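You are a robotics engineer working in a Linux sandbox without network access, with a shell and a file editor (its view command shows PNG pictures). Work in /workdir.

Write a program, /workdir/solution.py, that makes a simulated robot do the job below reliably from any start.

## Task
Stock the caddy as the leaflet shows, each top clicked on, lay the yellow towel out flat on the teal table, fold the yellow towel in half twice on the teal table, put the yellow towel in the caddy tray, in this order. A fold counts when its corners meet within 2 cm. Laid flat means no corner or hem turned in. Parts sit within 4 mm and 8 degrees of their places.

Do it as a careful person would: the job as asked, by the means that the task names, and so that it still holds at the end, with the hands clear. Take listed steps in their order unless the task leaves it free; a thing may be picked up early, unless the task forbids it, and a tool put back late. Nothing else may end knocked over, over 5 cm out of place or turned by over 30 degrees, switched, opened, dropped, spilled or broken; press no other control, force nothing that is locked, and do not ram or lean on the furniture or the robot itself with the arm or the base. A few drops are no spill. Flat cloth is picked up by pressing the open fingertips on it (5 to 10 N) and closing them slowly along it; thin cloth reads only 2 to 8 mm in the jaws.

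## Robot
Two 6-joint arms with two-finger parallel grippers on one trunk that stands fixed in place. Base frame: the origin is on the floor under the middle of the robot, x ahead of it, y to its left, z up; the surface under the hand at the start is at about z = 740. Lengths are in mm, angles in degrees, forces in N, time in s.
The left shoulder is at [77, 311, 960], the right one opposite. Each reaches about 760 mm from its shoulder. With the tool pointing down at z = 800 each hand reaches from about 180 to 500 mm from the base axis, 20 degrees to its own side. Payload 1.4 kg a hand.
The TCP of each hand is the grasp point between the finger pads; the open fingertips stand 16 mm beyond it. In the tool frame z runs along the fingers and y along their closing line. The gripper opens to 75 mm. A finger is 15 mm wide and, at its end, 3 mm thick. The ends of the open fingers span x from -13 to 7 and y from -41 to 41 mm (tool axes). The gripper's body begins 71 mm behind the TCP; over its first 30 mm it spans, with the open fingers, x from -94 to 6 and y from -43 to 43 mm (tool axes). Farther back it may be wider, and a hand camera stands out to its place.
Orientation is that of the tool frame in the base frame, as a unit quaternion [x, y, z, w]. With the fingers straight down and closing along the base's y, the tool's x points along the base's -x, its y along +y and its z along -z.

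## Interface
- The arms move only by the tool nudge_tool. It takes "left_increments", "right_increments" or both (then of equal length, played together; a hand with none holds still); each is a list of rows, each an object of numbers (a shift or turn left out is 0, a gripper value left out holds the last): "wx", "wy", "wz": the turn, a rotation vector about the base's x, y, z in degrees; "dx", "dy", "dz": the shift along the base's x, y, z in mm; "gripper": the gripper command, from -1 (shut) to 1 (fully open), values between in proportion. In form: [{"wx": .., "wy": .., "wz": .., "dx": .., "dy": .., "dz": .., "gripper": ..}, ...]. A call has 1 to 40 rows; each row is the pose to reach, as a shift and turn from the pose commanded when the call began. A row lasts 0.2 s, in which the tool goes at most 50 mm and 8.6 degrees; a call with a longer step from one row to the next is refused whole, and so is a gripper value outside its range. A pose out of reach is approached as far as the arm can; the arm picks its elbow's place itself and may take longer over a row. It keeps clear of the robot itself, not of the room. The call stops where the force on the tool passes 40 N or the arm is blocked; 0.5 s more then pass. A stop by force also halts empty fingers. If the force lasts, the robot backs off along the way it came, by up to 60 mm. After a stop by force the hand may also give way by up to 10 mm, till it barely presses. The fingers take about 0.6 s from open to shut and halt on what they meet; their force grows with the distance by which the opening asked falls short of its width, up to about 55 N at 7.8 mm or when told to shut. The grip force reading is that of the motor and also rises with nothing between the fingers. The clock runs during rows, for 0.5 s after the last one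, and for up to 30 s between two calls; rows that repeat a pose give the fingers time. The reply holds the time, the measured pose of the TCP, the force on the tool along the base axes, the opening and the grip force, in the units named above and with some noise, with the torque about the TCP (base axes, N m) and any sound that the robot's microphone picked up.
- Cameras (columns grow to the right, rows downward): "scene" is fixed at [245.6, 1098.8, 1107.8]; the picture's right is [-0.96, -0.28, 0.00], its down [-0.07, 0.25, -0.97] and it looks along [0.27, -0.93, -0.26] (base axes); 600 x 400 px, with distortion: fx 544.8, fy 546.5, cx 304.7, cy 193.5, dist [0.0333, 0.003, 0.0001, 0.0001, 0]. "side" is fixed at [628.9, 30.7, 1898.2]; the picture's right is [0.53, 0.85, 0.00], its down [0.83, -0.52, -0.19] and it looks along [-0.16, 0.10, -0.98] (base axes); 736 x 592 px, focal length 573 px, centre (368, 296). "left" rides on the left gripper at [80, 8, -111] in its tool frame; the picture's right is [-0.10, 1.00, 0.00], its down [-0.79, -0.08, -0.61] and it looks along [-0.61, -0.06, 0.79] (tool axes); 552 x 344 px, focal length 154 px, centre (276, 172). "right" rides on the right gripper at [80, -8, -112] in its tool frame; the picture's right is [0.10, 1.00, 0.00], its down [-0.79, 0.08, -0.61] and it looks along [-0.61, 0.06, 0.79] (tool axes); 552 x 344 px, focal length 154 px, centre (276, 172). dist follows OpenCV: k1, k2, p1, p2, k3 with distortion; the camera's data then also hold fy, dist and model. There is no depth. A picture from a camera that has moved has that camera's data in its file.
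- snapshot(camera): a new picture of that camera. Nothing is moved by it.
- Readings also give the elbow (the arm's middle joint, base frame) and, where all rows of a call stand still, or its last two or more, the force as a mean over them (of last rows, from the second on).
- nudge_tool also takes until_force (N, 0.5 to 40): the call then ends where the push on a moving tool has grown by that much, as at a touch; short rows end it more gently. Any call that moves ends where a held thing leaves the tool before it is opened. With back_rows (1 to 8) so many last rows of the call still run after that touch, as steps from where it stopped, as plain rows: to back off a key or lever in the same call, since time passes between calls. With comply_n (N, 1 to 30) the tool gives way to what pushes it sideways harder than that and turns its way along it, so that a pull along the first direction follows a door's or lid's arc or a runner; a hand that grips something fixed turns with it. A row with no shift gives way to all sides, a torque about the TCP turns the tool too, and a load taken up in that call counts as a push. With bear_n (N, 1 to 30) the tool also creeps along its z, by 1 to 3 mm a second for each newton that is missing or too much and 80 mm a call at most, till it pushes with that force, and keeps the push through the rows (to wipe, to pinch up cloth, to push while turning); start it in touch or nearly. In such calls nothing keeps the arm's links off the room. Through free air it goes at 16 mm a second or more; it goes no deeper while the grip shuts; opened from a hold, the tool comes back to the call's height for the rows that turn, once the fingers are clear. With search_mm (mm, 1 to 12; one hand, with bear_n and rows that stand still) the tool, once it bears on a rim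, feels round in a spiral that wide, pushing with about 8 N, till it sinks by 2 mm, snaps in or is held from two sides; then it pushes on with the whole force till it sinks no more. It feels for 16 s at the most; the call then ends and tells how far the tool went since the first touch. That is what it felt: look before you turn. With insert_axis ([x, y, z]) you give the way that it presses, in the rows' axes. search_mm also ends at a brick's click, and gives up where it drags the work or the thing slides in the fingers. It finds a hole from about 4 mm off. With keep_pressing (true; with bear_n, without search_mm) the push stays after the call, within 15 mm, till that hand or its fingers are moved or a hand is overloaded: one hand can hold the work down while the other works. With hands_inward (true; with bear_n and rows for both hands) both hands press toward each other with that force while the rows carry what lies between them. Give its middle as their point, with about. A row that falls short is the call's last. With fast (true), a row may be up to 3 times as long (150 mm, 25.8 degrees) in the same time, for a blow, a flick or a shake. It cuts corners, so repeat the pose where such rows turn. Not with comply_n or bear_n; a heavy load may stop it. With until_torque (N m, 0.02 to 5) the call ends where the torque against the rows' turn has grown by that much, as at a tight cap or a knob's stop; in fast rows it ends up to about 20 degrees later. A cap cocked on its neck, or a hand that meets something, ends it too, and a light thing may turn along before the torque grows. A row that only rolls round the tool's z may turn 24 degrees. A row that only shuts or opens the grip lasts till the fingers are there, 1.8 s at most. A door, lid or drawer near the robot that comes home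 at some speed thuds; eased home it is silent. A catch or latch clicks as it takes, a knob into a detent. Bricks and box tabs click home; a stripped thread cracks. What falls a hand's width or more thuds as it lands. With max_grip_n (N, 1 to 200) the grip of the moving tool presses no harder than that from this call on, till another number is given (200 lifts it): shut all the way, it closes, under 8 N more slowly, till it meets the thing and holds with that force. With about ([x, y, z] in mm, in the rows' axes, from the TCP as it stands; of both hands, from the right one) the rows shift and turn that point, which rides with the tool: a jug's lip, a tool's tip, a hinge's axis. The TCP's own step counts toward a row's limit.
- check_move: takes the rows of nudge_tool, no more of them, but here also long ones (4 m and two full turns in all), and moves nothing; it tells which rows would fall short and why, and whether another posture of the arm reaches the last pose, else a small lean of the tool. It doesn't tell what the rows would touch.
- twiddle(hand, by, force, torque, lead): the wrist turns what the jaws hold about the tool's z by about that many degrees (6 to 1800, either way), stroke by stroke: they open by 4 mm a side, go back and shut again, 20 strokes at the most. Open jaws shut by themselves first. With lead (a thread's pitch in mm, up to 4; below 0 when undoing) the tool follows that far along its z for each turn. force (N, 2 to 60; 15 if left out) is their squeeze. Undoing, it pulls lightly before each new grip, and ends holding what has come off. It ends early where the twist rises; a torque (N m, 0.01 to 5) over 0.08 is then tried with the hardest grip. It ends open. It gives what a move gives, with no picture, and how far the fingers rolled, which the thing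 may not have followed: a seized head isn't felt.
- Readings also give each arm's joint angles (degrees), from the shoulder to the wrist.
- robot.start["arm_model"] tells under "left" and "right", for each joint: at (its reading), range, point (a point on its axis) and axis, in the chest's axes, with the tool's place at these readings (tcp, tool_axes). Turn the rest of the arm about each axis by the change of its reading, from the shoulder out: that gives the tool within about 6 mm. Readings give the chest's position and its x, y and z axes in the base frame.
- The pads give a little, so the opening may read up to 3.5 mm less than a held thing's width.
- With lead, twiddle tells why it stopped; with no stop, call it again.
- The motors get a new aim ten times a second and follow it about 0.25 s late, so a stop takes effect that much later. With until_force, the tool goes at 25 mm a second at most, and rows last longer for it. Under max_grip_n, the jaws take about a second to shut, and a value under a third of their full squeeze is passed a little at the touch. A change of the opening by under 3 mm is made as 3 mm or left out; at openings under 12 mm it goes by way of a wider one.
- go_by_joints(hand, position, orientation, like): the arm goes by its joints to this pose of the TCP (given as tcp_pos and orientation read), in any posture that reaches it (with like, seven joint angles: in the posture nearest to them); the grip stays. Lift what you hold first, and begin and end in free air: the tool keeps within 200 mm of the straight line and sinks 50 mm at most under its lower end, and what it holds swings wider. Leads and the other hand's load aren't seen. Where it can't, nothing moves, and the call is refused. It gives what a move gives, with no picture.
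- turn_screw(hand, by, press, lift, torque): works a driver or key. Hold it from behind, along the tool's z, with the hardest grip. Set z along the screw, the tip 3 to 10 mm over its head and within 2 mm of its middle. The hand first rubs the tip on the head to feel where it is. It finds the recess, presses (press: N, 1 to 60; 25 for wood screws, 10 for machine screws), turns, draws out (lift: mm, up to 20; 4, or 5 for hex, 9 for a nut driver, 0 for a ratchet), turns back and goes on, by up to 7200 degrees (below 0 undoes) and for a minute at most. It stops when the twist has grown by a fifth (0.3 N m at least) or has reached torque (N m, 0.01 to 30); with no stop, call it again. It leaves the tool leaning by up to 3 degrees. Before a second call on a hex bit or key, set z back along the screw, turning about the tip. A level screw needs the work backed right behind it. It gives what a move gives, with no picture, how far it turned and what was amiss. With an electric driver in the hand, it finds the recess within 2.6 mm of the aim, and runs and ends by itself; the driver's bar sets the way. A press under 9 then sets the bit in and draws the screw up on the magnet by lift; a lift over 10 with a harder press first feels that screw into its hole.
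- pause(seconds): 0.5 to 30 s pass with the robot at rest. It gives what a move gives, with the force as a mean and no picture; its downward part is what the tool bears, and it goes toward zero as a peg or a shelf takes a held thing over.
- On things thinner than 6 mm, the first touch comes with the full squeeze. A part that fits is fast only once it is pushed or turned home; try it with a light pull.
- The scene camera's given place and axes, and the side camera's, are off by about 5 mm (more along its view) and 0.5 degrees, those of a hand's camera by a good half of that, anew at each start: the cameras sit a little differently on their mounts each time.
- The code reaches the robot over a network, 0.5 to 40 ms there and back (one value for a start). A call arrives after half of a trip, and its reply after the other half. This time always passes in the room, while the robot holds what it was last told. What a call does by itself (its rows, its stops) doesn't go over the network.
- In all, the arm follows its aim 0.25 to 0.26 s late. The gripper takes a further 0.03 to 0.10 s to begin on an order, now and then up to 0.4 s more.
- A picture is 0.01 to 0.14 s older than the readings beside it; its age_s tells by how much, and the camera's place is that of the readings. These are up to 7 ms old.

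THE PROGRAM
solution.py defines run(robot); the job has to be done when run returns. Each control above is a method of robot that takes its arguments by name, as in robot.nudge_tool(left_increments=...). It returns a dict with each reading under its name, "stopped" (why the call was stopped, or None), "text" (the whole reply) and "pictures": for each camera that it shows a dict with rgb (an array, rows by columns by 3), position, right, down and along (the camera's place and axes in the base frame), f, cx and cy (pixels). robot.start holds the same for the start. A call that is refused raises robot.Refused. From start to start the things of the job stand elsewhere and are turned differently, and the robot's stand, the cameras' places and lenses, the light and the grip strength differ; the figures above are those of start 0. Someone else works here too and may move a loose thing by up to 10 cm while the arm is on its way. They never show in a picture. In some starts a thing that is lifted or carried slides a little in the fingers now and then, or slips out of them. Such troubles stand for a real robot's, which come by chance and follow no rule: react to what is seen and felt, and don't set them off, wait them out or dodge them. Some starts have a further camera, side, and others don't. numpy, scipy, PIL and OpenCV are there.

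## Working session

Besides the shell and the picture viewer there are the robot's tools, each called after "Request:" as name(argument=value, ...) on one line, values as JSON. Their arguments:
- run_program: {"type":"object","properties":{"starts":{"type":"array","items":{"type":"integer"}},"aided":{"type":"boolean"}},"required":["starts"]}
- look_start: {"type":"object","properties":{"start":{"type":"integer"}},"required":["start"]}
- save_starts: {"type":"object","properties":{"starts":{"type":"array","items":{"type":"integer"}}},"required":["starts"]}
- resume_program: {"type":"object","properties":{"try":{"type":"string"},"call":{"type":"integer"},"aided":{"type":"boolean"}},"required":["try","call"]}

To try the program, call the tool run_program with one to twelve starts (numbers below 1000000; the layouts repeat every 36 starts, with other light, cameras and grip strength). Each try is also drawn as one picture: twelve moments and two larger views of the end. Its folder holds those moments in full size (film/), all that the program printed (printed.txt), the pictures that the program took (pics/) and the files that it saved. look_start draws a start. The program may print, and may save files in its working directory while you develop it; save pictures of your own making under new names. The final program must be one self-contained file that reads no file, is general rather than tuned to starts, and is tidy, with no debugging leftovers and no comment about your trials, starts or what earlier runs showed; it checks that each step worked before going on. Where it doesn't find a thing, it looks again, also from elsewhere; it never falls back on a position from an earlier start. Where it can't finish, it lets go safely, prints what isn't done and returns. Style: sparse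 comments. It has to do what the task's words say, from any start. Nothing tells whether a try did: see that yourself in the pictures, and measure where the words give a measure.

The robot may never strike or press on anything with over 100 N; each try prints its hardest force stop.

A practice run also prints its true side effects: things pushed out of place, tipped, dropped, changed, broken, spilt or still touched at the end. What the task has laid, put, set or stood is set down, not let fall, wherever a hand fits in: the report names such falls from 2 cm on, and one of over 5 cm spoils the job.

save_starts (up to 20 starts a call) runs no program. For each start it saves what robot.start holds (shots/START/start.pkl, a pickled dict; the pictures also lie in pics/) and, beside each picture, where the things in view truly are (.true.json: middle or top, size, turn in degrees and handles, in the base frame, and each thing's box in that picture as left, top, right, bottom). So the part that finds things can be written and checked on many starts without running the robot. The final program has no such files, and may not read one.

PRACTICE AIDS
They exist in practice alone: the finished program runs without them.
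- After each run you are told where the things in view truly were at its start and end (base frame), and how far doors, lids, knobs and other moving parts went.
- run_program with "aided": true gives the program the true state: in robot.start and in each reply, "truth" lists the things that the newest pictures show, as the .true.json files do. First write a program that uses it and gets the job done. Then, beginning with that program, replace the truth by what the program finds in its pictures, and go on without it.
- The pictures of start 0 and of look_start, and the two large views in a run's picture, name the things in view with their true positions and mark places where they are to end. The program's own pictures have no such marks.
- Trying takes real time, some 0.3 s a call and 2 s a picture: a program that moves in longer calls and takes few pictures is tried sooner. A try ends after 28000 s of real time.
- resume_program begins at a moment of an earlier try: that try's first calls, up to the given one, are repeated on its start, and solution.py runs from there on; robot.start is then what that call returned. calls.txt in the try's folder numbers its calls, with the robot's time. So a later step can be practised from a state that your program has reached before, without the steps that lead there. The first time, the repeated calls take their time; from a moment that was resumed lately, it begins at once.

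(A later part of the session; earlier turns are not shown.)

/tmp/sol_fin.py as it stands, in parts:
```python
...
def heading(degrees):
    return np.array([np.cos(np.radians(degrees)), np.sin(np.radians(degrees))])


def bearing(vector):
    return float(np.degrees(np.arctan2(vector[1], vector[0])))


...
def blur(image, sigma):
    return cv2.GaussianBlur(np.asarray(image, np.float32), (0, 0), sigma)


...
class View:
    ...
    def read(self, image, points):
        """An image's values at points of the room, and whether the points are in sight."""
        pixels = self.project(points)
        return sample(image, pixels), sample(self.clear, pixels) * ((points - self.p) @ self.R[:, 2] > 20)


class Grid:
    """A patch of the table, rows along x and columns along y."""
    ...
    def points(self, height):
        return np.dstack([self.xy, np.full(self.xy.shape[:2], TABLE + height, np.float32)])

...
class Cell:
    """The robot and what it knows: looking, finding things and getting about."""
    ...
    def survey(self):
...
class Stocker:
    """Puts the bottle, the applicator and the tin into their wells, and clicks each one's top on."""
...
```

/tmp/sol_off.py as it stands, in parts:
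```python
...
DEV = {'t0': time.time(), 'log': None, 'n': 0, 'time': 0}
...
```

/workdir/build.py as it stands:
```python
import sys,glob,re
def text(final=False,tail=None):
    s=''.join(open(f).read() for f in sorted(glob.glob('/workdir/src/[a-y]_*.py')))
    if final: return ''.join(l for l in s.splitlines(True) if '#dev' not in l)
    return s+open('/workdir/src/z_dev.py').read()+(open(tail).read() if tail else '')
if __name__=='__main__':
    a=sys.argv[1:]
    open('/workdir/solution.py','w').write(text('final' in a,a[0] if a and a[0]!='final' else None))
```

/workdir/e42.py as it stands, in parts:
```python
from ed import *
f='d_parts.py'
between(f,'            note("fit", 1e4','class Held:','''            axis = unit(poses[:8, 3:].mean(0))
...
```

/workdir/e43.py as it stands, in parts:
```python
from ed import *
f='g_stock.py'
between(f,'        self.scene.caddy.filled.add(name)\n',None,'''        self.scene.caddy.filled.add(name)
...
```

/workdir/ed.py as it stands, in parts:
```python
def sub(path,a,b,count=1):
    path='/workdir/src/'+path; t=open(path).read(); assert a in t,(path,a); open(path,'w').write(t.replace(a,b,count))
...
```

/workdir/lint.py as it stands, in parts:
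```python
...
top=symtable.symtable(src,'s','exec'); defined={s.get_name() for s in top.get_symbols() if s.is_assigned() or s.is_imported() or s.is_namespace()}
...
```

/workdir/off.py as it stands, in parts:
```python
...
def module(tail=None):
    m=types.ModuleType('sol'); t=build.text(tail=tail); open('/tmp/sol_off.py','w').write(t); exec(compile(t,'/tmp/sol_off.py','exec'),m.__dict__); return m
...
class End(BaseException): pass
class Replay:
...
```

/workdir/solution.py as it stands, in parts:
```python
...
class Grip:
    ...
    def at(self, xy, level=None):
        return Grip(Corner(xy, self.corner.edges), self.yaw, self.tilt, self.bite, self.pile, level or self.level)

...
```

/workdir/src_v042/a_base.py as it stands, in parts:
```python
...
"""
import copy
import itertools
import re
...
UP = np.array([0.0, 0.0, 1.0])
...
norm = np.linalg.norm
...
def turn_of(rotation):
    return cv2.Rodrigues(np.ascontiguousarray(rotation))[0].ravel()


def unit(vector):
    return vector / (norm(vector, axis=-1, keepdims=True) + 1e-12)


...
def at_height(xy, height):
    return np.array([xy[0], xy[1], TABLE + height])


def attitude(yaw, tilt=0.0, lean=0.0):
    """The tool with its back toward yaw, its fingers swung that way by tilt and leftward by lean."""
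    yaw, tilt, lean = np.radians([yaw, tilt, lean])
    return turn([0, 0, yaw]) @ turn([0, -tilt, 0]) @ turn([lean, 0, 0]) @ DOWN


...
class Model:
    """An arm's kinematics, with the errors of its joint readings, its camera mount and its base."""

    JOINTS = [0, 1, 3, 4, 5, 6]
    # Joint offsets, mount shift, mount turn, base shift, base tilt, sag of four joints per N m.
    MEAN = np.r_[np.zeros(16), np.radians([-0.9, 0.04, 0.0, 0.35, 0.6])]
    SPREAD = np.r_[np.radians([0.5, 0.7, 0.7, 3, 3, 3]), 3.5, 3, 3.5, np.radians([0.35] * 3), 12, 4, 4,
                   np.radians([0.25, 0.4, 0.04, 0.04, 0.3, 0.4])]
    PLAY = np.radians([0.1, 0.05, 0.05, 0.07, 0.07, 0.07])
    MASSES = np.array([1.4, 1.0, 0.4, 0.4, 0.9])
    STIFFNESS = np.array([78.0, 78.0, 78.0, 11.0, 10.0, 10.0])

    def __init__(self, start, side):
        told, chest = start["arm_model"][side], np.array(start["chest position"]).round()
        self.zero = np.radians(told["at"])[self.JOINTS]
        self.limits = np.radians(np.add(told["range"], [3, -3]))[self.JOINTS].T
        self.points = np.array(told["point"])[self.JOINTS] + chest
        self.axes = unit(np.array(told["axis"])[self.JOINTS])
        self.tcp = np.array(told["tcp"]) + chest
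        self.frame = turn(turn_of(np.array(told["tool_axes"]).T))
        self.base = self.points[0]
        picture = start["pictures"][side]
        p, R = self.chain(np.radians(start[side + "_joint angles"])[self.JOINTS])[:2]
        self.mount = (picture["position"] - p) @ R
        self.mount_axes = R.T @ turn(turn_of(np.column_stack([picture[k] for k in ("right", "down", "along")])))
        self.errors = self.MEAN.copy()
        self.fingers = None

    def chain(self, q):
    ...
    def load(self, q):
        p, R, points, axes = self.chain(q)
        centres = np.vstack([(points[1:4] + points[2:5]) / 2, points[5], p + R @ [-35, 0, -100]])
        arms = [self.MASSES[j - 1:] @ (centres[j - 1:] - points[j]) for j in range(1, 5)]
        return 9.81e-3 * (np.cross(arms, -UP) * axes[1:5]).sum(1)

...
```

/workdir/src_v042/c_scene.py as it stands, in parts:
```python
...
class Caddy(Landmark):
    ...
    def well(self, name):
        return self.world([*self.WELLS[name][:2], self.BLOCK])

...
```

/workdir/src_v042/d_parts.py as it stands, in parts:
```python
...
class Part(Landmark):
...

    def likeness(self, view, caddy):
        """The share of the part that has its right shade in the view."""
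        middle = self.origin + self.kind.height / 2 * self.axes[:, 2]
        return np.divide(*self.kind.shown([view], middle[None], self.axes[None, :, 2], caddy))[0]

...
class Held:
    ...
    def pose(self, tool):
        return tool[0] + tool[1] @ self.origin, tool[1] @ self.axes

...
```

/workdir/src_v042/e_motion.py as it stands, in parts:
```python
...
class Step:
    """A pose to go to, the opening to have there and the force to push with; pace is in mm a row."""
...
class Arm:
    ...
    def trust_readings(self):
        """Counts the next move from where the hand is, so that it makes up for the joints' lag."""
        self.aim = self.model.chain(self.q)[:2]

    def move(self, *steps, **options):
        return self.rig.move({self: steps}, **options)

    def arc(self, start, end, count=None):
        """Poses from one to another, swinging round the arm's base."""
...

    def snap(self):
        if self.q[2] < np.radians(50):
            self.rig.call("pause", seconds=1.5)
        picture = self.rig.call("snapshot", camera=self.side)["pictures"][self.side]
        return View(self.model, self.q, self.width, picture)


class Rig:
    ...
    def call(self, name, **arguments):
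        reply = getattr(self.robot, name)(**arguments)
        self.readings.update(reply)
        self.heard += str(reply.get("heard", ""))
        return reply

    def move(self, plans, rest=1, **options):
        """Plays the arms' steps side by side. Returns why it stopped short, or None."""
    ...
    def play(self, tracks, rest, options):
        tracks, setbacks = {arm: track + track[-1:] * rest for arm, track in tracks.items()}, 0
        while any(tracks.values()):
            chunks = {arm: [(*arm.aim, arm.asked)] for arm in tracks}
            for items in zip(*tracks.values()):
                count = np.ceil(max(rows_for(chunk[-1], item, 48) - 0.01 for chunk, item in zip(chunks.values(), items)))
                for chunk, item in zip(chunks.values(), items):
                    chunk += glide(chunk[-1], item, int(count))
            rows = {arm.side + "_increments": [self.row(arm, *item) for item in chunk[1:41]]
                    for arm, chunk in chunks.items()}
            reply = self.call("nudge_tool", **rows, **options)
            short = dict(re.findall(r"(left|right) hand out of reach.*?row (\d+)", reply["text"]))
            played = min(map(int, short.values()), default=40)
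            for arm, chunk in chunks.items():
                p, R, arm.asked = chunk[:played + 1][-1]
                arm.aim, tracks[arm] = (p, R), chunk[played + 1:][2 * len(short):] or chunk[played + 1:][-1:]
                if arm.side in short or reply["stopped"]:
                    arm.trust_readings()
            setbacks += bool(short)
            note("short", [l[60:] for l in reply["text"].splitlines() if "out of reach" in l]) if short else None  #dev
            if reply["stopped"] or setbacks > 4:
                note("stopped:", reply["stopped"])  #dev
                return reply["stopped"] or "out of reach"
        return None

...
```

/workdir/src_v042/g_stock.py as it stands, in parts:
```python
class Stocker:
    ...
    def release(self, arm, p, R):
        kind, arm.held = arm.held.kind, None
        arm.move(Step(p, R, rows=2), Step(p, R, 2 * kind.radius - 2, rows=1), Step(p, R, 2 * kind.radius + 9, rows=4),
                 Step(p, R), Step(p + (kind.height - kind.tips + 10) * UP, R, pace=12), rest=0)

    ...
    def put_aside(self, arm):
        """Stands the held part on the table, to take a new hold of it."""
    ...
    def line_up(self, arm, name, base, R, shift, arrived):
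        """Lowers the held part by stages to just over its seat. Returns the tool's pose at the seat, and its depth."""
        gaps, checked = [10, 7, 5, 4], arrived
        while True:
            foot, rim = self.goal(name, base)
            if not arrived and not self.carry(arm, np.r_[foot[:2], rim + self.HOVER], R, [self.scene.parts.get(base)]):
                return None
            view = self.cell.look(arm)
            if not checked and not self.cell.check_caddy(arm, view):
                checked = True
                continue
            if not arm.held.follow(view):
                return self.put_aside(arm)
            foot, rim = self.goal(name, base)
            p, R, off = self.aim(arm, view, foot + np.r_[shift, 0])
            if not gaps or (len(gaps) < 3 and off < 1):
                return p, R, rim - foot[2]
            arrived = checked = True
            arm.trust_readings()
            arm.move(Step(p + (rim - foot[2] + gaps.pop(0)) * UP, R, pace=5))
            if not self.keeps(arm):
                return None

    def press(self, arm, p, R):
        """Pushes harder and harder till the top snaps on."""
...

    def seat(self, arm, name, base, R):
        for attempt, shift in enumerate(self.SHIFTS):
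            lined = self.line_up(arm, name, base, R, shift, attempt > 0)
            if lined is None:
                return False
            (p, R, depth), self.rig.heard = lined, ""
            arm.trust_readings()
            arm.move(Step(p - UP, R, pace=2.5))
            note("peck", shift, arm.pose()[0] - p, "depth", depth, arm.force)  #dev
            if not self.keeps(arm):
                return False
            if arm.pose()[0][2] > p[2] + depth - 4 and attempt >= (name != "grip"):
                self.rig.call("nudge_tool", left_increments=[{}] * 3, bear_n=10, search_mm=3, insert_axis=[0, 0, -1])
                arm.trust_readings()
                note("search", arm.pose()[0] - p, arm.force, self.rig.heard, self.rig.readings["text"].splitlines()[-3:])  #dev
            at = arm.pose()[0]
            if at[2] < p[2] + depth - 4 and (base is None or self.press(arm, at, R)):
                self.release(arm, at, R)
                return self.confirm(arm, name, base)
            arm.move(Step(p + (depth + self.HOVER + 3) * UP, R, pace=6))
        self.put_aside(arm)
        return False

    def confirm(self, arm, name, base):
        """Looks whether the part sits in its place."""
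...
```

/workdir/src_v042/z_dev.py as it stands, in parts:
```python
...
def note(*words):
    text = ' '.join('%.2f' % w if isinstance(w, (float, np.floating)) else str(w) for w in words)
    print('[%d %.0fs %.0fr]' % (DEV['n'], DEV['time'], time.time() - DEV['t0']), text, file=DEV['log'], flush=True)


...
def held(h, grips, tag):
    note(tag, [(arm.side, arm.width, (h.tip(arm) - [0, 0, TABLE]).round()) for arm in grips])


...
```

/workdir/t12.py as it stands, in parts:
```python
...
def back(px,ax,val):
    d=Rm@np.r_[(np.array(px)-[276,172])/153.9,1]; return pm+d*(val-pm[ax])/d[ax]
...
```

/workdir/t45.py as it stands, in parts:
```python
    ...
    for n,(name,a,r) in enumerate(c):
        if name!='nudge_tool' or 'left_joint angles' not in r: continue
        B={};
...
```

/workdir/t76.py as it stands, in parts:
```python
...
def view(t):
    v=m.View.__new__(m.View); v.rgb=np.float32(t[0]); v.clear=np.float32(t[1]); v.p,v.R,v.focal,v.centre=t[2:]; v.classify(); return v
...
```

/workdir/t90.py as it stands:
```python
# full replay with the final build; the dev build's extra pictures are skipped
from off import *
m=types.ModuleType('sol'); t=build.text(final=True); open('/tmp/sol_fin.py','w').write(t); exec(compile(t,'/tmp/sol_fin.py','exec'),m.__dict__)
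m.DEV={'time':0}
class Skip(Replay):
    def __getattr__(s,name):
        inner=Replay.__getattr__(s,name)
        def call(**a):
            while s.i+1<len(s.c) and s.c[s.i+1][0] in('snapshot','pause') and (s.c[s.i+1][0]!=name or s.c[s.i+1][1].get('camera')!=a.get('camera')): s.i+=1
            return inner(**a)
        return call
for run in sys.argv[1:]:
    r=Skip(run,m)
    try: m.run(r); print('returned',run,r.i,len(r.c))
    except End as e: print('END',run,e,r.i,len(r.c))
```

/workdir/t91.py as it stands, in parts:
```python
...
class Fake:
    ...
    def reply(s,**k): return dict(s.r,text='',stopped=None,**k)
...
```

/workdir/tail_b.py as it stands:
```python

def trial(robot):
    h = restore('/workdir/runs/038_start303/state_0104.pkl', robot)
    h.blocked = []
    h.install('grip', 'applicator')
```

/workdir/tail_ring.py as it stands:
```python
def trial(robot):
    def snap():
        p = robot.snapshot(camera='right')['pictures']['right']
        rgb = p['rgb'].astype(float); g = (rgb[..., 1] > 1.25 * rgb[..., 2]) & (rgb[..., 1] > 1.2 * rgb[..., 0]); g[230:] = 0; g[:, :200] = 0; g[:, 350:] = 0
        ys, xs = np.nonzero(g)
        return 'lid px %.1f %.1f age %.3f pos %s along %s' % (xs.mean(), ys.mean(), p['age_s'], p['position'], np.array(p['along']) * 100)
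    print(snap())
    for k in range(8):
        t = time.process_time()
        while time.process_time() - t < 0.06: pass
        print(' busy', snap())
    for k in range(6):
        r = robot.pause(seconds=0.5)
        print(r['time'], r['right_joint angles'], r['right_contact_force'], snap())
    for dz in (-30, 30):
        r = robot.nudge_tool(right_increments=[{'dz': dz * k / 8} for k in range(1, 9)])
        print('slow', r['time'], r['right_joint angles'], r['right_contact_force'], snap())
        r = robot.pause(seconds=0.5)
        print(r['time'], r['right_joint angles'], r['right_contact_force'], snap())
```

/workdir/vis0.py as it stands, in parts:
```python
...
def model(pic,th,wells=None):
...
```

```bash
cd /workdir; cat off.py; cp -r src src_v043; cat ed.py; cat lint.py | head -30
```

```text
import os; os.environ['OMP_NUM_THREADS']='1'; os.environ['OPENBLAS_NUM_THREADS']='1'
import build,types,pickle,sys,numpy as np,cv2
def module(tail=None):
    m=types.ModuleType('sol'); t=build.text(tail=tail); open('/tmp/sol_off.py','w').write(t); exec(compile(t,'/tmp/sol_off.py','exec'),m.__dict__); return m
def calls(run):
    out=[]
    with open(f'/workdir/runs/{run}/calls.pkl','rb') as f:
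        while True:
            try: out.append(pickle.load(f))
            except Exception: break
    return out
def decode(r):
    r=dict(r); r['pictures']={k:dict(p,rgb=cv2.imdecode(p['rgb'],1)) for k,p in r.get('pictures',{}).items()}; return r
class End(BaseException): pass
class Replay:
    class Refused(Exception): pass
    def __init__(s,run,m,stop=None):
        s.c=calls(run); s.m=m; s.start=decode(s.c[0][2]); s.i=0; s.stop=stop or len(s.c); m.DEV['n']=0; s.see(s.start)
    def see(s,r):
        if 'truth' in r: s.m.DEV['truth']={t['name']:t for t in r['truth']}
        s.m.DEV['time']=r.get('time',s.m.DEV['time'])
    def __getattr__(s,name):
        def call(**a):
            s.i+=1; s.m.DEV['n']=s.i
            if s.i>=min(s.stop+1,len(s.c)): raise End('end')
            n,aa,r=s.c[s.i]
            if n!=name or aa.get('camera')!=a.get('camera'): raise End(f'diverged at {s.i}: {n} vs {name}')
            if 'refused' in r: raise s.Refused(r['refused'])
            s.see(r); return decode(r)
        return call
def sub(path,a,b,count=1):
    path='/workdir/src/'+path; t=open(path).read(); assert a in t,(path,a); open(path,'w').write(t.replace(a,b,count))
def between(path,a,b,new):
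    path='/workdir/src/'+path; t=open(path).read(); i=t.index(a); j=t.index(b,i) if b else len(t); open(path,'w').write(t[:i]+new+t[j:])
# undefined and unused names in solution.py
import ast,builtins,re,symtable
src=open('solution.py').read(); tree=ast.parse(src)
top=symtable.symtable(src,'s','exec'); defined={s.get_name() for s in top.get_symbols() if s.is_assigned() or s.is_imported() or s.is_namespace()}
def walk(t):
    for s in t.get_symbols():
        if s.is_global() and s.is_referenced() and s.get_name() not in defined and not hasattr(builtins,s.get_name()): print('undefined',t.get_name(),s.get_name())
    for c in t.get_children(): walk(c)
walk(top)
for n in ast.walk(tree):
    if isinstance(n,(ast.FunctionDef,ast.ClassDef)) and not n.name.startswith('__') and len(re.findall(r'\b%s\b'%n.name,src))<2: print('unused def',n.name)
    if isinstance(n,ast.FunctionDef):
        loads={x.id for x in ast.walk(n) if isinstance(x,ast.Name) and isinstance(x.ctx,ast.Load)}
        for x in ast.walk(n):
            if isinstance(x,ast.Name) and isinstance(x.ctx,ast.Store) and x.id not in loads and x.id!='_': print('unused local',n.name,x.id,x.lineno)
        for a in n.args.args:
            if a.arg not in loads and a.arg not in('self','cls'): print('unused arg',n.name,a.arg)
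st={x.attr for x in ast.walk(tree) if isinstance(x,ast.Attribute) and isinstance(x.ctx,ast.Store)}; ld={x.attr for x in ast.walk(tree) if isinstance(x,ast.Attribute) and isinstance(x.ctx,ast.Load)}
print('attrs never read',st-ld)
for n in ast.walk(tree):
    if isinstance(n,(ast.Module,ast.ClassDef)):
        for b in n.body:
            if isinstance(b,ast.Assign):
                for x in ast.walk(b.targets[0]):
                    if isinstance(x,ast.Name) and len(re.findall(r'\b%s\b'%x.id,src))<2: print('unused const',x.id)
```

```bash
cd /workdir; cat > t92.py <<'E'
from off import *
m=module(); m.note=lambda *a:None
def measure(part,view,image,d):
    shifts=m.Grid((-5,-5),(5.1,5.1),0.2).points(25).reshape(-1,1,3)-m.TABLE*m.UP
    out=np.array([np.r_[m.heading(m.bearing(view.p-part.origin)+k),0] for k in range(-80,81,5)])
    rim=part.origin+shifts+24*out
    step=(view.read(image,rim+d*out)[0]-view.read(image,rim-d*out)[0]).mean(1)
    return shifts[np.argmax(step),0,:2],step.max()
aim=m.Stocker.aim; res=[]
def myaim(self,arm,view,foot,axis=m.UP):
    if arm.held.name=='grip' and foot[2]>760:
        b=self.scene.parts['applicator']; t=m.heading(m.bearing(view.p-b.origin))
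        a=measure(b,view,view.red,1.2); c=measure(b,view,m.blur(view.rgb[...,0]-view.rgb[...,2],0.7),1.2)
        res.append((m.DEV['n'],*a[0],*c[0],a[0]@t,c[0]@t,a[1]))
    return aim(self,arm,view,foot,axis)
m.Stocker.aim=myaim
conf=m.Stocker.confirm
def myconf(self,arm,name,base):
    if name=='grip': raise End('done')
    return conf(self,arm,name,base)
m.Stocker.confirm=myconf
for run in sys.argv[1:]:
    res.clear(); r=Replay(run,m)
    try: c=m.Cell(r); c.survey(); m.Stocker(c).run()
    except End as e: pass
    print(run)
    for x in res: print('   %d  log %.1f %.1f  lin %.1f %.1f  toward log %.1f lin %.1f  score %.2f'%x)
E
python3 t92.py 042_start431 042_start397 042_start402 042_start405 042_start410 042_start417 > /tmp/a.txt 2>&1 & python3 t92.py 042_start404 042_start407 042_start415 042_start420 042_start422 042_start425 > /tmp/b.txt 2>&1; wait; cat /tmp/a.txt /tmp/b.txt
```

```text
042_start431
   95  log 2.0 0.2  lin 1.0 0.2  toward log -1.9 lin -0.9  score 0.39
   97  log 2.2 0.0  lin 1.2 0.4  toward log -2.1 lin -1.1  score 0.40
   99  log 2.2 -0.2  lin 1.0 0.0  toward log -2.2 lin -1.0  score 0.39
   101  log 2.2 -0.2  lin 1.2 0.2  toward log -2.2 lin -1.1  score 0.40
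   105  log -0.2 -0.2  lin -1.4 -0.2  toward log 0.1 lin 1.3  score 0.39
   107  log 1.4 -0.8  lin 0.4 -0.8  toward log -1.5 lin -0.6  score 0.39
   109  log 1.4 -0.8  lin 0.2 -0.6  toward log -1.5 lin -0.3  score 0.41
   121  log 5.0 -2.8  lin 5.0 -3.0  toward log -5.5 lin -5.6  score 0.09
   123  log 2.4 0.2  lin 1.4 0.4  toward log -2.3 lin -1.3  score 0.41
   125  log 2.4 0.4  lin 1.4 0.6  toward log -2.2 lin -1.2  score 0.39
   127  log 2.4 0.4  lin 1.2 0.6  toward log -2.2 lin -1.0  score 0.40
042_start397
   92  log -0.2 0.0  lin 0.0 0.2  toward log -0.1 lin 0.2  score 0.35
   94  log -0.2 0.0  lin 0.2 0.4  toward log -0.1 lin 0.4  score 0.39
   96  log -0.2 -0.2  lin 0.0 0.2  toward log -0.3 lin 0.2  score 0.38
042_start402
   99  log 0.8 -1.0  lin -0.6 -0.2  toward log -1.2 lin 0.4  score 0.48
   101  log 1.0 -1.0  lin -0.4 -0.4  toward log -1.4 lin 0.1  score 0.49
   103  log 1.0 -1.2  lin -0.4 -0.4  toward log -1.5 lin 0.1  score 0.50
042_start405
   107  log 1.4 0.2  lin 0.4 0.4  toward log -1.3 lin -0.3  score 0.44
   109  log 1.6 0.2  lin 0.6 0.4  toward log -1.5 lin -0.5  score 0.43
   111  log 1.6 0.2  lin 0.4 0.4  toward log -1.5 lin -0.3  score 0.45
   113  log 1.2 0.0  lin 0.2 0.4  toward log -1.1 lin -0.1  score 0.45
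042_start410
   90  log 1.0 -0.4  lin 0.0 -0.2  toward log -1.1 lin -0.1  score 0.41
   92  log 1.4 -0.2  lin 0.0 -0.2  toward log -1.4 lin -0.1  score 0.40
   94  log 1.2 -0.4  lin 0.0 -0.2  toward log -1.3 lin -0.1  score 0.42
   96  log 1.2 -0.6  lin 0.0 -0.2  toward log -1.3 lin -0.1  score 0.42
042_start417
   102  log 1.4 -0.2  lin 0.0 0.0  toward log -1.4 lin -0.0  score 0.41
   104  log 1.4 -0.2  lin -0.2 0.0  toward log -1.4 lin 0.2  score 0.42
   106  log 1.4 -0.2  lin 0.0 0.2  toward log -1.4 lin 0.1  score 0.42
   108  log 1.6 -0.2  lin 0.0 0.2  toward log -1.6 lin 0.1  score 0.41
   110  log 1.4 -0.2  lin 0.0 0.2  toward log -1.4 lin 0.1  score 0.42
042_start404
   123  log 1.2 0.0  lin 0.2 0.2  toward log -1.1 lin -0.1  score 0.44
   125  log 1.4 0.2  lin 0.2 0.4  toward log -1.2 lin -0.1  score 0.43
   127  log 1.4 0.0  lin 0.2 0.2  toward log -1.3 lin -0.1  score 0.43
042_start407
   108  log 1.2 -0.2  lin 0.0 0.0  toward log -1.2 lin -0.0  score 0.40
   110  log 1.4 -0.4  lin 0.0 0.0  toward log -1.4 lin -0.0  score 0.41
   112  log 1.2 -0.4  lin -0.2 0.0  toward log -1.3 lin 0.2  score 0.41
042_start415
   123  log 2.6 -0.6  lin 1.4 -0.4  toward log -2.6 lin -1.4  score 0.39
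   125  log 2.6 -0.8  lin 1.4 -0.6  toward log -2.7 lin -1.5  score 0.39
   127  log 2.8 -0.6  lin 1.4 -0.4  toward log -2.8 lin -1.5  score 0.38
   129  log 2.8 -0.6  lin 1.4 -0.4  toward log -2.8 lin -1.5  score 0.39
042_start420
   90  log 0.8 -0.4  lin 0.0 0.2  toward log -0.9 lin 0.1  score 0.41
   92  log 1.2 -0.2  lin 0.2 0.2  toward log -1.2 lin -0.1  score 0.40
   94  log 1.0 -0.4  lin 0.0 0.0  toward log -1.1 lin -0.0  score 0.41
   96  log 1.2 -0.2  lin 0.2 0.0  toward log -1.2 lin -0.2  score 0.42
042_start422
   107  log 0.6 -0.2  lin -0.4 0.2  toward log -0.6 lin 0.4  score 0.42
   109  log 1.0 0.2  lin 0.0 0.6  toward log -0.9 lin 0.2  score 0.44
   111  log 1.0 0.2  lin 0.0 0.4  toward log -0.9 lin 0.1  score 0.42
042_start425
   93  log 1.0 -0.4  lin 0.0 0.0  toward log -1.1 lin -0.0  score 0.46
   95  log 1.2 -0.4  lin 0.2 0.0  toward log -1.3 lin -0.2  score 0.44
   97  log 1.4 -0.2  lin 0.2 0.0  toward log -1.4 lin -0.2  score 0.45
   99  log 1.4 -0.6  lin 0.2 -0.2  toward log -1.5 lin -0.3  score 0.45
   101  log 1.4 -0.4  lin 0.2 0.0  toward log -1.5 lin -0.2  score 0.45
```

```bash
cd /workdir; python3 - <<'E'
from ed import *
sub('a_base.py','''        self.points = np.array(told["point"])''','''        self.limits[0, 2] = np.radians(self.STRAIGHT + 6)
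        self.points = np.array(told["point"])''')
sub('a_base.py','''    JOINTS = [0, 1, 3, 4, 5, 6]
''','''    JOINTS = [0, 1, 3, 4, 5, 6]
    # The elbow's reading where the arm is straight.
    STRAIGHT = 14.0
''')
sub('a_base.py','''def unit(vector):''','''def quaternion(rotation):
    half = turn_of(rotation) / 2
    return np.r_[np.sin(norm(half)) * unit(half), np.cos(norm(half))]


def unit(vector):''')
sub('e_motion.py','''    def snap(self):
''','''    def unlock(self):
        """Bends an elbow that has gone past straight, as rows can't bring it back. The hand rises and draws in a little."""
        q = self.q
        if q[2] < np.radians(Model.STRAIGHT - 4):
            q = np.clip(q + (np.radians(45) - q[2]) * np.array([0, -0.55, 1, -0.45, 0, 0]), *self.model.limits)
            p, R = self.model.chain(q)[:2]
            note("UNLOCK", self.side, np.degrees(self.q), np.degrees(q))  #dev
            with contextlib.suppress(self.rig.robot.Refused):
                self.rig.call("go_by_joints", hand=self.side, position=p.tolist(), orientation=quaternion(R).tolist(),
                              like=np.insert(np.degrees(q), 2, 0).tolist())

    def snap(self):
''')
sub('a_base.py','import copy\n','import contextlib\nimport copy\n')
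sub('e_motion.py','''                if arm.side in short or reply["stopped"]:
                    arm.trust_readings()
''','''                if arm.side in short or reply["stopped"]:
                    arm.unlock()
                    arm.trust_readings()
''')
sub('d_parts.py','''    def likeness(self, view, caddy):''','''    def recentre(self, view, well):
        """Fits the applicator, which has play in its well, to the near rim of its grey top."""
        middles = Grid(well[:2] - 4.5, well[:2] + 4.6, 0.2).points(self.foot + 25).reshape(-1, 1, 3)
        outward = np.array([np.r_[heading(bearing(view.p - well) + k), 0] for k in range(-80, 81, 5)])

        def contrast(image):
            outer, inner = (view.read(image, middles + (self.kind.radius + k) * outward)[0] for k in (1.2, -1.2))
            return (outer - inner).mean(1)

        best = np.argmax(contrast(blur(view.rgb[..., 0] - view.rgb[..., 2], 0.7)))
        note("recentre", middles[best, 0, :2] - self.xy, contrast(view.red)[best])  #dev
        if contrast(view.red)[best] > 0.2:
            self.pose[:2] = middles[best, 0, :2]

    def likeness(self, view, caddy):''')
sub('g_stock.py','''                return self.put_aside(arm)
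            foot, rim''','''                return self.put_aside(arm)
            if base == "applicator":
                self.scene.parts[base].recentre(view, self.scene.caddy.well(base))
            foot, rim''')
sub('g_stock.py','''            if at[2] < p[2] + depth - 4 and (base is None or self.press(arm, at, R)):
                self.release(arm, at, R)
                return self.confirm(arm, name, base)
            arm.move(Step(p + (depth + self.HOVER + 3) * UP, R, pace=6))
''','''            sunk = at[2] < p[2] + depth - 4
            if sunk and (base is None or self.press(arm, at, R)):
                self.release(arm, at, R)
                return self.confirm(arm, name, base)
            arm.move(Step(p + (depth + self.HOVER + 3) * UP, R, pace=6))
            if name == "grip" and (sunk or attempt >= 2):
                break
''')
sub('g_stock.py','''    def seat(self, arm, name, base, R):
''','''    def seat(self, arm, name, base, R):
        """Lowers the part into its seat. The grip swivels in the jaws where it misses, so it is soon taken anew."""
''')
import pickle
s=pickle.load(open('shots/459/start.pkl','rb'))
mini={k:(v.tolist() if hasattr(v,'tolist') else v) for k,v in s.items() if k in('arm_model','chest position','left_joint angles','right_joint angles')}
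pics={k:{j:[float(x) for x in s['pictures'][k][j]] for j in('position','right','down','along')} for k in('left','right')}
open('tail_unlock.py','w').write('''
def trial(robot):
    now=dict(robot.start); first=dict(now); first.update(%r); first['pictures']={k:{j:np.array(x) for j,x in v.items()} for k,v in %r.items()}
    robot.start=first; rig=Rig(robot); rig.call('pause',seconds=0.5)
    for arm in rig.arms:
        arm.trust_readings()
        q=np.radians([22*arm.sign,66,3,70,85,-5*arm.sign]); q[0]=np.radians(10*arm.sign)
        p,R=arm.model.chain(q)[:2]
        r=rig.call('go_by_joints',hand=arm.side,position=p.tolist(),orientation=quaternion(R).tolist(),like=np.insert(np.degrees(q),2,0).tolist())
        print('locked?',arm.side,np.degrees(arm.q),arm.pose()[0],'asked',p,r['stopped'])
        arm.trust_readings()
        goal=at_height((300,330*arm.sign),230),attitude(0)
        why=arm.move(*[Step(*pose) for pose in arm.arc(arm.pose(),goal)])
        print('after',why,np.degrees(arm.q),arm.pose()[0]-goal[0],arm.width)
        why=arm.move(Step(at_height((800,200*arm.sign),260),attitude(-10*arm.sign,50)))
        print('far',why,np.degrees(arm.q),arm.pose()[0])
        why=arm.move(*[Step(*pose) for pose in arm.arc(arm.pose(),goal)])
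        print('back',why,np.degrees(arm.q),arm.pose()[0]-goal[0])
'''.replace("(800,200*arm.sign)","(760,-60 if arm.sign>0 else -120)")%(mini,pics))
E
sed -n '/^class Landmark/,/^class /p' src/c_scene.py | head -30; grep -n "def well" -A4 src/c_scene.py
python3 build.py final && python3 lint.py; python3 build.py tail_unlock.py; tail -18 solution.py | cut -c1-200
```

```text
class Landmark:
    """Something at rest on the table, with a place (x, y, yaw) that the pictures refine."""

    SPREAD = np.array([40.0, 40.0, 1e-4])

    def __init__(self, xy, yaw=0.0):
        self.pose = np.array([xy[0], xy[1], yaw], float)
        self.first = self.pose.copy()

    @property
    def xy(self):
        return self.pose[:2].copy()

    def world(self, local):
        return np.asarray(local, float) @ turn([0, 0, self.pose[2]]).T + at_height(self.pose, 0)

    def local(self, points):
        return (points - at_height(self.pose, 0)) @ turn([0, 0, self.pose[2]])

    def slope(self, points, gradient):
        return np.c_[gradient[:, :2], (gradient * np.cross(UP, points - at_height(self.pose, 0))).sum(1)]

    def border(self, view):
        """Points, tangents and trust along the thing's border with the teal top."""
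        return np.zeros((0, 3)), np.zeros((0, 3)), np.zeros(0)

    def match(self, view, span):
        """Model points in sight, their normals, the edges found there and the trust in each."""
        points, tangents, trust = self.border(view)
        seen = view.sees(points)
70:    def well(self, name):
71-        return self.world([*self.WELLS[name][:2], self.BLOCK])
72-
73-    def border(self, view):
74-        (x, y), eye, pieces = self.HALF, self.local(view.p)[:2], []
unused arg border view
attrs never read set()

def trial(robot):
    now=dict(robot.start); first=dict(now); first.update({'left_joint angles': [16.8, 14.6, 0.0, 91.9, 73.7, 90.0, 17.0], 'right_joint angles': [43.5, 15.8, 0.0, 90.2, 74.0, 90.0, 43.4], 'chest positi
    robot.start=first; rig=Rig(robot); rig.call('pause',seconds=0.5)
    for arm in rig.arms:
        arm.trust_readings()
        q=np.radians([22*arm.sign,66,3,70,85,-5*arm.sign]); q[0]=np.radians(10*arm.sign)
        p,R=arm.model.chain(q)[:2]
        r=rig.call('go_by_joints',hand=arm.side,position=p.tolist(),orientation=quaternion(R).tolist(),like=np.insert(np.degrees(q),2,0).tolist())
        print('locked?',arm.side,np.degrees(arm.q),arm.pose()[0],'asked',p,r['stopped'])
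        arm.trust_readings()
        goal=at_height((300,330*arm.sign),230),attitude(0)
        why=arm.move(*[Step(*pose) for pose in arm.arc(arm.pose(),goal)])
        print('after',why,np.degrees(arm.q),arm.pose()[0]-goal[0],arm.width)
        why=arm.move(Step(at_height((760,-60 if arm.sign>0 else -120),260),attitude(-10*arm.sign,50)))
        print('far',why,np.degrees(arm.q),arm.pose()[0])
        why=arm.move(*[Step(*pose) for pose in arm.arc(arm.pose(),goal)])
        print('back',why,np.degrees(arm.q),arm.pose()[0]-goal[0])
```

Request:
resume_program(try="043_start459", call=1)

```text
start 459: the program ran to its end; ended at 26 s after 9 calls; force stops 0; side effects: none; picture: runs/045_start459/film.png
truly, at the start (base frame, mm): wax tin middle [556.0, 148.0, 760.0], turned -15.0 degrees; wax applicator middle [419.0, -24.0, 759.0], turned -153.0 degrees; polish bottle middle [722.0, 80.0, 789.0], turned -124.0 degrees; wax tin lid middle [589.0, 34.0, 746.0], turned -99.0 degrees; polish cap middle [365.0, 111.0, 750.0], turned 121.0 degrees; applicator grip middle [450.0, 59.0, 754.0], turned -23.0 degrees; yellow towel middle [555.0, -204.0, 761.0], its own corners [[564.0, -210.0, 743.0], [430.0, -293.0, 753.0], [583.0, -288.0, 780.0], [653.0, -107.0, 743.0]], 31% lying open; teal table top [641.0, 50.0, 740.0], turned -90.0 degrees; caddy tray top [470.0, 390.0, 748.0], turned -90.0 degrees; waxing caddy middle [470.0, 355.0, 755.0], turned -90.0 degrees
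truly, at the end (base frame, mm): wax tin middle [556.0, 148.0, 760.0], turned -15.0 degrees; wax applicator middle [419.0, -24.0, 759.0], turned -153.0 degrees; polish bottle middle [722.0, 80.0, 789.0], turned -124.0 degrees; wax tin lid middle [589.0, 34.0, 746.0], turned -99.0 degrees; polish cap middle [365.0, 111.0, 750.0], turned 121.0 degrees; applicator grip middle [450.0, 59.0, 754.0], turned -23.0 degrees; yellow towel middle [555.0, -204.0, 761.0], its own corners [[564.0, -210.0, 743.0], [430.0, -293.0, 753.0], [583.0, -288.0, 780.0], [653.0, -107.0, 743.0]], 31% lying open; teal table top [641.0, 50.0, 740.0], turned -90.0 degrees; caddy tray top [470.0, 390.0, 748.0], turned -90.0 degrees; waxing caddy middle [470.0, 355.0, 755.0], turned -90.0 degrees
locked? left [ 9.9 56.4 22.5 60.1 85.1 -4.8] [ 640.   187.5 1004.9] asked [ 641.9  186.5 1001.3] None
after None [ -6.2   3.8 104.9  71.9  89.8  -6.5] [-0.   0.6 -5.3] 74.9
far None [25.9 74.3 22.8 -2.3 87.4 10.2] [735.3 -45.9 997.5]
back None [ -5.1   3.8 103.9  73.   89.9  -5.3] [ 0.2 -4.6 -0.9]
locked? right [-10.   56.2  22.6  60.1  85.2   4.8] [ 643.9 -385.5 1007.3] asked [ 646.6 -384.7 1001.9] None
after None [ -5.5   3.9 104.1  72.7  89.5  -5.1] [ 0.8  4.4 -2.2] 74.9
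far None [15.  68.9 21.3 19.2 92.9  3. ] [ 758.5 -119.1  995.2]
back None [ -5.9   3.9 104.7  72.1  89.8  -5.8] [ 0.3  1.2 -4.7]
```

```bash
cd /workdir; python3 - <<'E'
s=open('tail_unlock.py').read()
head=s[:s.index("    for arm in rig.arms:")]
open('tail_unlock2.py','w').write(head+'''    arm=rig.left; goal=at_height((300,330),230),attitude(0)
    for x,z in ((690,60),(700,25),(700,12),(705,8)):
        arm.trust_readings(); R=attitude(-40,47)
        arm.move(Step(at_height((560,30),200),R)); arm.move(Step(at_height((x-45,-40),z+40),R,pace=20))
        for d in ([25,-18,-20],[25,-18,-20],[0,0,-14],[-10,8,0],[-10,8,0]):
            r=rig.call('nudge_tool',left_increments=[dict(dx=d[0]*t,dy=d[1]*t,dz=d[2]*t) for t in (0.3,0.6,1,1)])
            print(d,np.degrees(arm.q),arm.pose()[0],arm.force,'short' if 'out of reach' in r['text'] else '',r['stopped'])
        if arm.q[2]<np.radians(12): break
    arm.trust_readings(); p,R=arm.pose()
    why=arm.move(Step(p+[-40,30,120],R),*[Step(*pose) for pose in arm.arc((p+[-40,30,120],R),goal)])
    print('after',why,np.degrees(arm.q),arm.pose()[0]-goal[0],arm.width,DEV['n'])
    print([l for l in open('notes.txt') if 'UNLOCK' in l or 'REFUSED' in l])
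''')
E
python3 build.py tail_unlock2.py
```

```text
(no output)
```

Request:
resume_program(try="043_start459", call=1)

```text
start 459: the program ran to its end; ended at 47 s after 30 calls; force stops 0; side effects: none; picture: runs/046_start459/film.png
truly, at the start (base frame, mm): wax tin middle [556.0, 148.0, 760.0], turned -15.0 degrees; wax applicator middle [419.0, -24.0, 759.0], turned -153.0 degrees; polish bottle middle [722.0, 80.0, 789.0], turned -124.0 degrees; wax tin lid middle [589.0, 34.0, 746.0], turned -99.0 degrees; polish cap middle [365.0, 111.0, 750.0], turned 121.0 degrees; applicator grip middle [450.0, 59.0, 754.0], turned -23.0 degrees; yellow towel middle [555.0, -204.0, 761.0], its own corners [[564.0, -210.0, 743.0], [430.0, -293.0, 753.0], [583.0, -288.0, 780.0], [653.0, -107.0, 743.0]], 31% lying open; teal table top [641.0, 50.0, 740.0], turned -90.0 degrees; caddy tray top [470.0, 390.0, 748.0], turned -90.0 degrees; waxing caddy middle [470.0, 355.0, 755.0], turned -90.0 degrees
truly, at the end (base frame, mm): wax tin middle [556.0, 148.0, 760.0], turned -15.0 degrees; wax applicator middle [419.0, -24.0, 759.0], turned -153.0 degrees; polish bottle middle [722.0, 80.0, 789.0], turned -124.0 degrees; wax tin lid middle [589.0, 34.0, 746.0], turned -99.0 degrees; polish cap middle [365.0, 111.0, 750.0], turned 121.0 degrees; applicator grip middle [450.0, 59.0, 754.0], turned -23.0 degrees; yellow towel middle [555.0, -204.0, 761.0], its own corners [[564.0, -210.0, 743.0], [430.0, -293.0, 753.0], [583.0, -289.0, 780.0], [653.0, -106.0, 743.0]], 31% lying open; teal table top [641.0, 50.0, 740.0], turned -90.0 degrees; caddy tray top [470.0, 390.0, 748.0], turned -90.0 degrees; waxing caddy middle [470.0, 355.0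, 755.0], turned -90.0 degrees
[25, -18, -20] [28.7 81.6 14.5 36.3 81.2 -7.8] [644.5 -41.1 839.1] [-0.4 -0.4  0.2] short None
[25, -18, -20] [28.7 83.3 12.7 38.  81.2 -7.8] [640.8 -38.9 828.2] [-0.5  0.5 -0.7] short None
[0, 0, -14] [28.7 83.3 14.5 35.1 81.2 -7.8] [645.  -41.3 823.3] [-0.1 -0.4  0.2]  None
[-10, 8, 0] [28.5 71.6 38.8 22.6 81.2 -7.8] [635.  -33.8 820.4] [ 4.2 -2.2 -1. ]  None
[-10, 8, 0] [28.4 66.2 49.8 17.4 81.2 -7.8] [623.1 -26.3 818.8] [ 3.9 -2.3 -0.4]  None
[25, -18, -20] [28.1 84.  17.9 28.4 81.  -7.8] [657.2 -40.2 808.2] [-5.6  2.5  2.9] short None
[25, -18, -20] [28.1 85.4 15.3 29.5 81.1 -7.8] [657.9 -41.1 808.3] [0.7 0.8 1. ] short None
[0, 0, -14] [28.1 87.1 13.9 28.4 81.  -7.8] [660.7 -41.9 800.4] [0.5 1.  0.6]  None
[-10, 8, 0] [28.  76.9 37.1 17.2 81.  -7.8] [647.5 -33.2 785.7] [ 3.  -2.1 -1.9]  None
[-10, 8, 0] [27.8 71.3 48.4 11.4 81.  -7.9] [637.1 -26.1 786.4] [ 2.8 -2.1 -1.2]  None
[25, -18, -20] [28.  85.9 16.5 27.6 81.1 -7.5] [659.3 -40.3 798.4] [-0.7  0.   1. ] short None
[25, -18, -20] [28.  85.7 17.  27.5 81.1 -7.5] [658.5 -40.3 797.3] [0.  1.3 0.6] short None
[0, 0, -14] [28.1 86.6 17.4 26.3 81.2 -7.5] [658.3 -40.8 787.3] [ 0.5  0.6 -0.8]  None
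[-10, 8, 0] [28.  76.8 38.8 14.8 81.1 -7.5] [648.5 -33.7 781.4] [ 5.7 -2.8 -1.4]  None
[-10, 8, 0] [27.8 72.1 49.  10.  81.1 -7.5] [636.7 -26.  777.1] [ 3.9 -2.  -0.9]  None
[25, -18, -20] [27.7 86.7 16.2 26.  80.8 -7.9] [664.1 -39.6 795.7] [ 0.5 -1.3 -0.2] short None
[25, -18, -20] [27.7 87.3 15.  26.7 80.8 -7.9] [663.9 -39.6 795.1] [0.8 1.6 2.9] short None
[0, 0, -14] [27.7 87.4 18.4 23.4 80.8 -7.9] [663.4 -39.1 778.4] [-0.4 -0.4  1. ]  None
[-10, 8, 0] [27.6 77.2 39.4 12.9 80.8 -8. ] [652.6 -31.6 777.9] [ 4.6 -1.6 -0.4]  None
[-10, 8, 0] [27.4 72.7 49.4  8.  80.7 -8.1] [641.1 -23.8 772.9] [ 3.8 -1.8 -0.6]  None
after None [ -5.6   3.3 102.6  73.9  90.1  -6.1] [ 1.7 -1.4  6.6] 74.9 30
[]
```

```bash
cd /workdir; python3 build.py final && python3 lint.py; (timeout 100 python3 t90.py 042_start397 2>&1 | tail -3) & python3 t91.py 043_start457 2>&1 | grep -E "recentre|Error|Trace"; wait; diff runs/043_start434/solution.py solution.py; grep -c "note(\|#dev" solution.py; ls runs | grep -E "start4[7-9]"
```

```text
unused arg border view
attrs never read set()
END 042_start397 diverged at 98: nudge_tool vs snapshot 98 262
[126 0s 13r] recentre [ 0.1 -0.4] 0.39
[128 0s 14r] recentre [0.2 0.2] 0.35
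[130 0s 14r] recentre [ 0. -0.] 0.35
[144 0s 14r] recentre [-2.6  1.6] 0.32
[146 0s 14r] recentre [ 0.2 -0.2] 0.33
[148 0s 14r] recentre [-0.2 -0. ] 0.34
[150 0s 14r] recentre [-0.2 -0. ] 0.33
[152 0s 14r] recentre [ 0.4 -0.4] 0.36
[157 0s 15r] recentre [ 2.  -0.8] 0.16
[159 0s 15r] recentre [ 1.9 -0.7] 0.36
5a6
> import contextlib
32a34,38
> def quaternion(rotation):
>     half = turn_of(rotation) / 2
>     return np.r_[np.sin(norm(half)) * unit(half), np.cos(norm(half))]
> 
> 
93a100,101
>     # The elbow's reading where the arm is straight.
>     STRAIGHT = 14.0
105a114
>         self.limits[0, 2] = np.radians(self.STRAIGHT + 6)
860a870,882
>     def recentre(self, view, well):
>         """Fits the applicator, which has play in its well, to the near rim of its grey top."""
>         middles = Grid(well[:2] - 4.5, well[:2] + 4.6, 0.2).points(self.foot + 25).reshape(-1, 1, 3)
>         outward = np.array([np.r_[heading(bearing(view.p - well) + k), 0] for k in range(-80, 81, 5)])
> 
>         def contrast(image):
>             outer, inner = (view.read(image, middles + (self.kind.radius + k) * outward)[0] for k in (1.2, -1.2))
>             return (outer - inner).mean(1)
> 
>         best = np.argmax(contrast(blur(view.rgb[..., 0] - view.rgb[..., 2], 0.7)))
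>         if contrast(view.red)[best] > 0.2:
>             self.pose[:2] = middles[best, 0, :2]
> 
1158a1181,1190
>     def unlock(self):
>         """Bends an elbow that has gone past straight, as rows can't bring it back. The hand rises and draws in a little."""
>         q = self.q
>         if q[2] < np.radians(Model.STRAIGHT - 4):
>             q = np.clip(q + (np.radians(45) - q[2]) * np.array([0, -0.55, 1, -0.45, 0, 0]), *self.model.limits)
>             p, R = self.model.chain(q)[:2]
>             with contextlib.suppress(self.rig.robot.Refused):
>                 self.rig.call("go_by_joints", hand=self.side, position=p.tolist(), orientation=quaternion(R).tolist(),
>                               like=np.insert(np.degrees(q), 2, 0).tolist())
> 
1205a1238
>                     arm.unlock()
1684a1718,1719
>             if base == "applicator":
>                 self.scene.parts[base].recentre(view, self.scene.caddy.well(base))
1703a1739
>         """Lowers the part into its seat. The grip swivels in the jaws where it misses, so it is soon taken anew."""
1717c1753,1754
<             if at[2] < p[2] + depth - 4 and (base is None or self.press(arm, at, R)):
---
>             sunk = at[2] < p[2] + depth - 4
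>             if sunk and (base is None or self.press(arm, at, R)):
1720a1758,1759
>             if name == "grip" and (sunk or attempt >= 2):
>                 break
0
032_start47
032_start49
```

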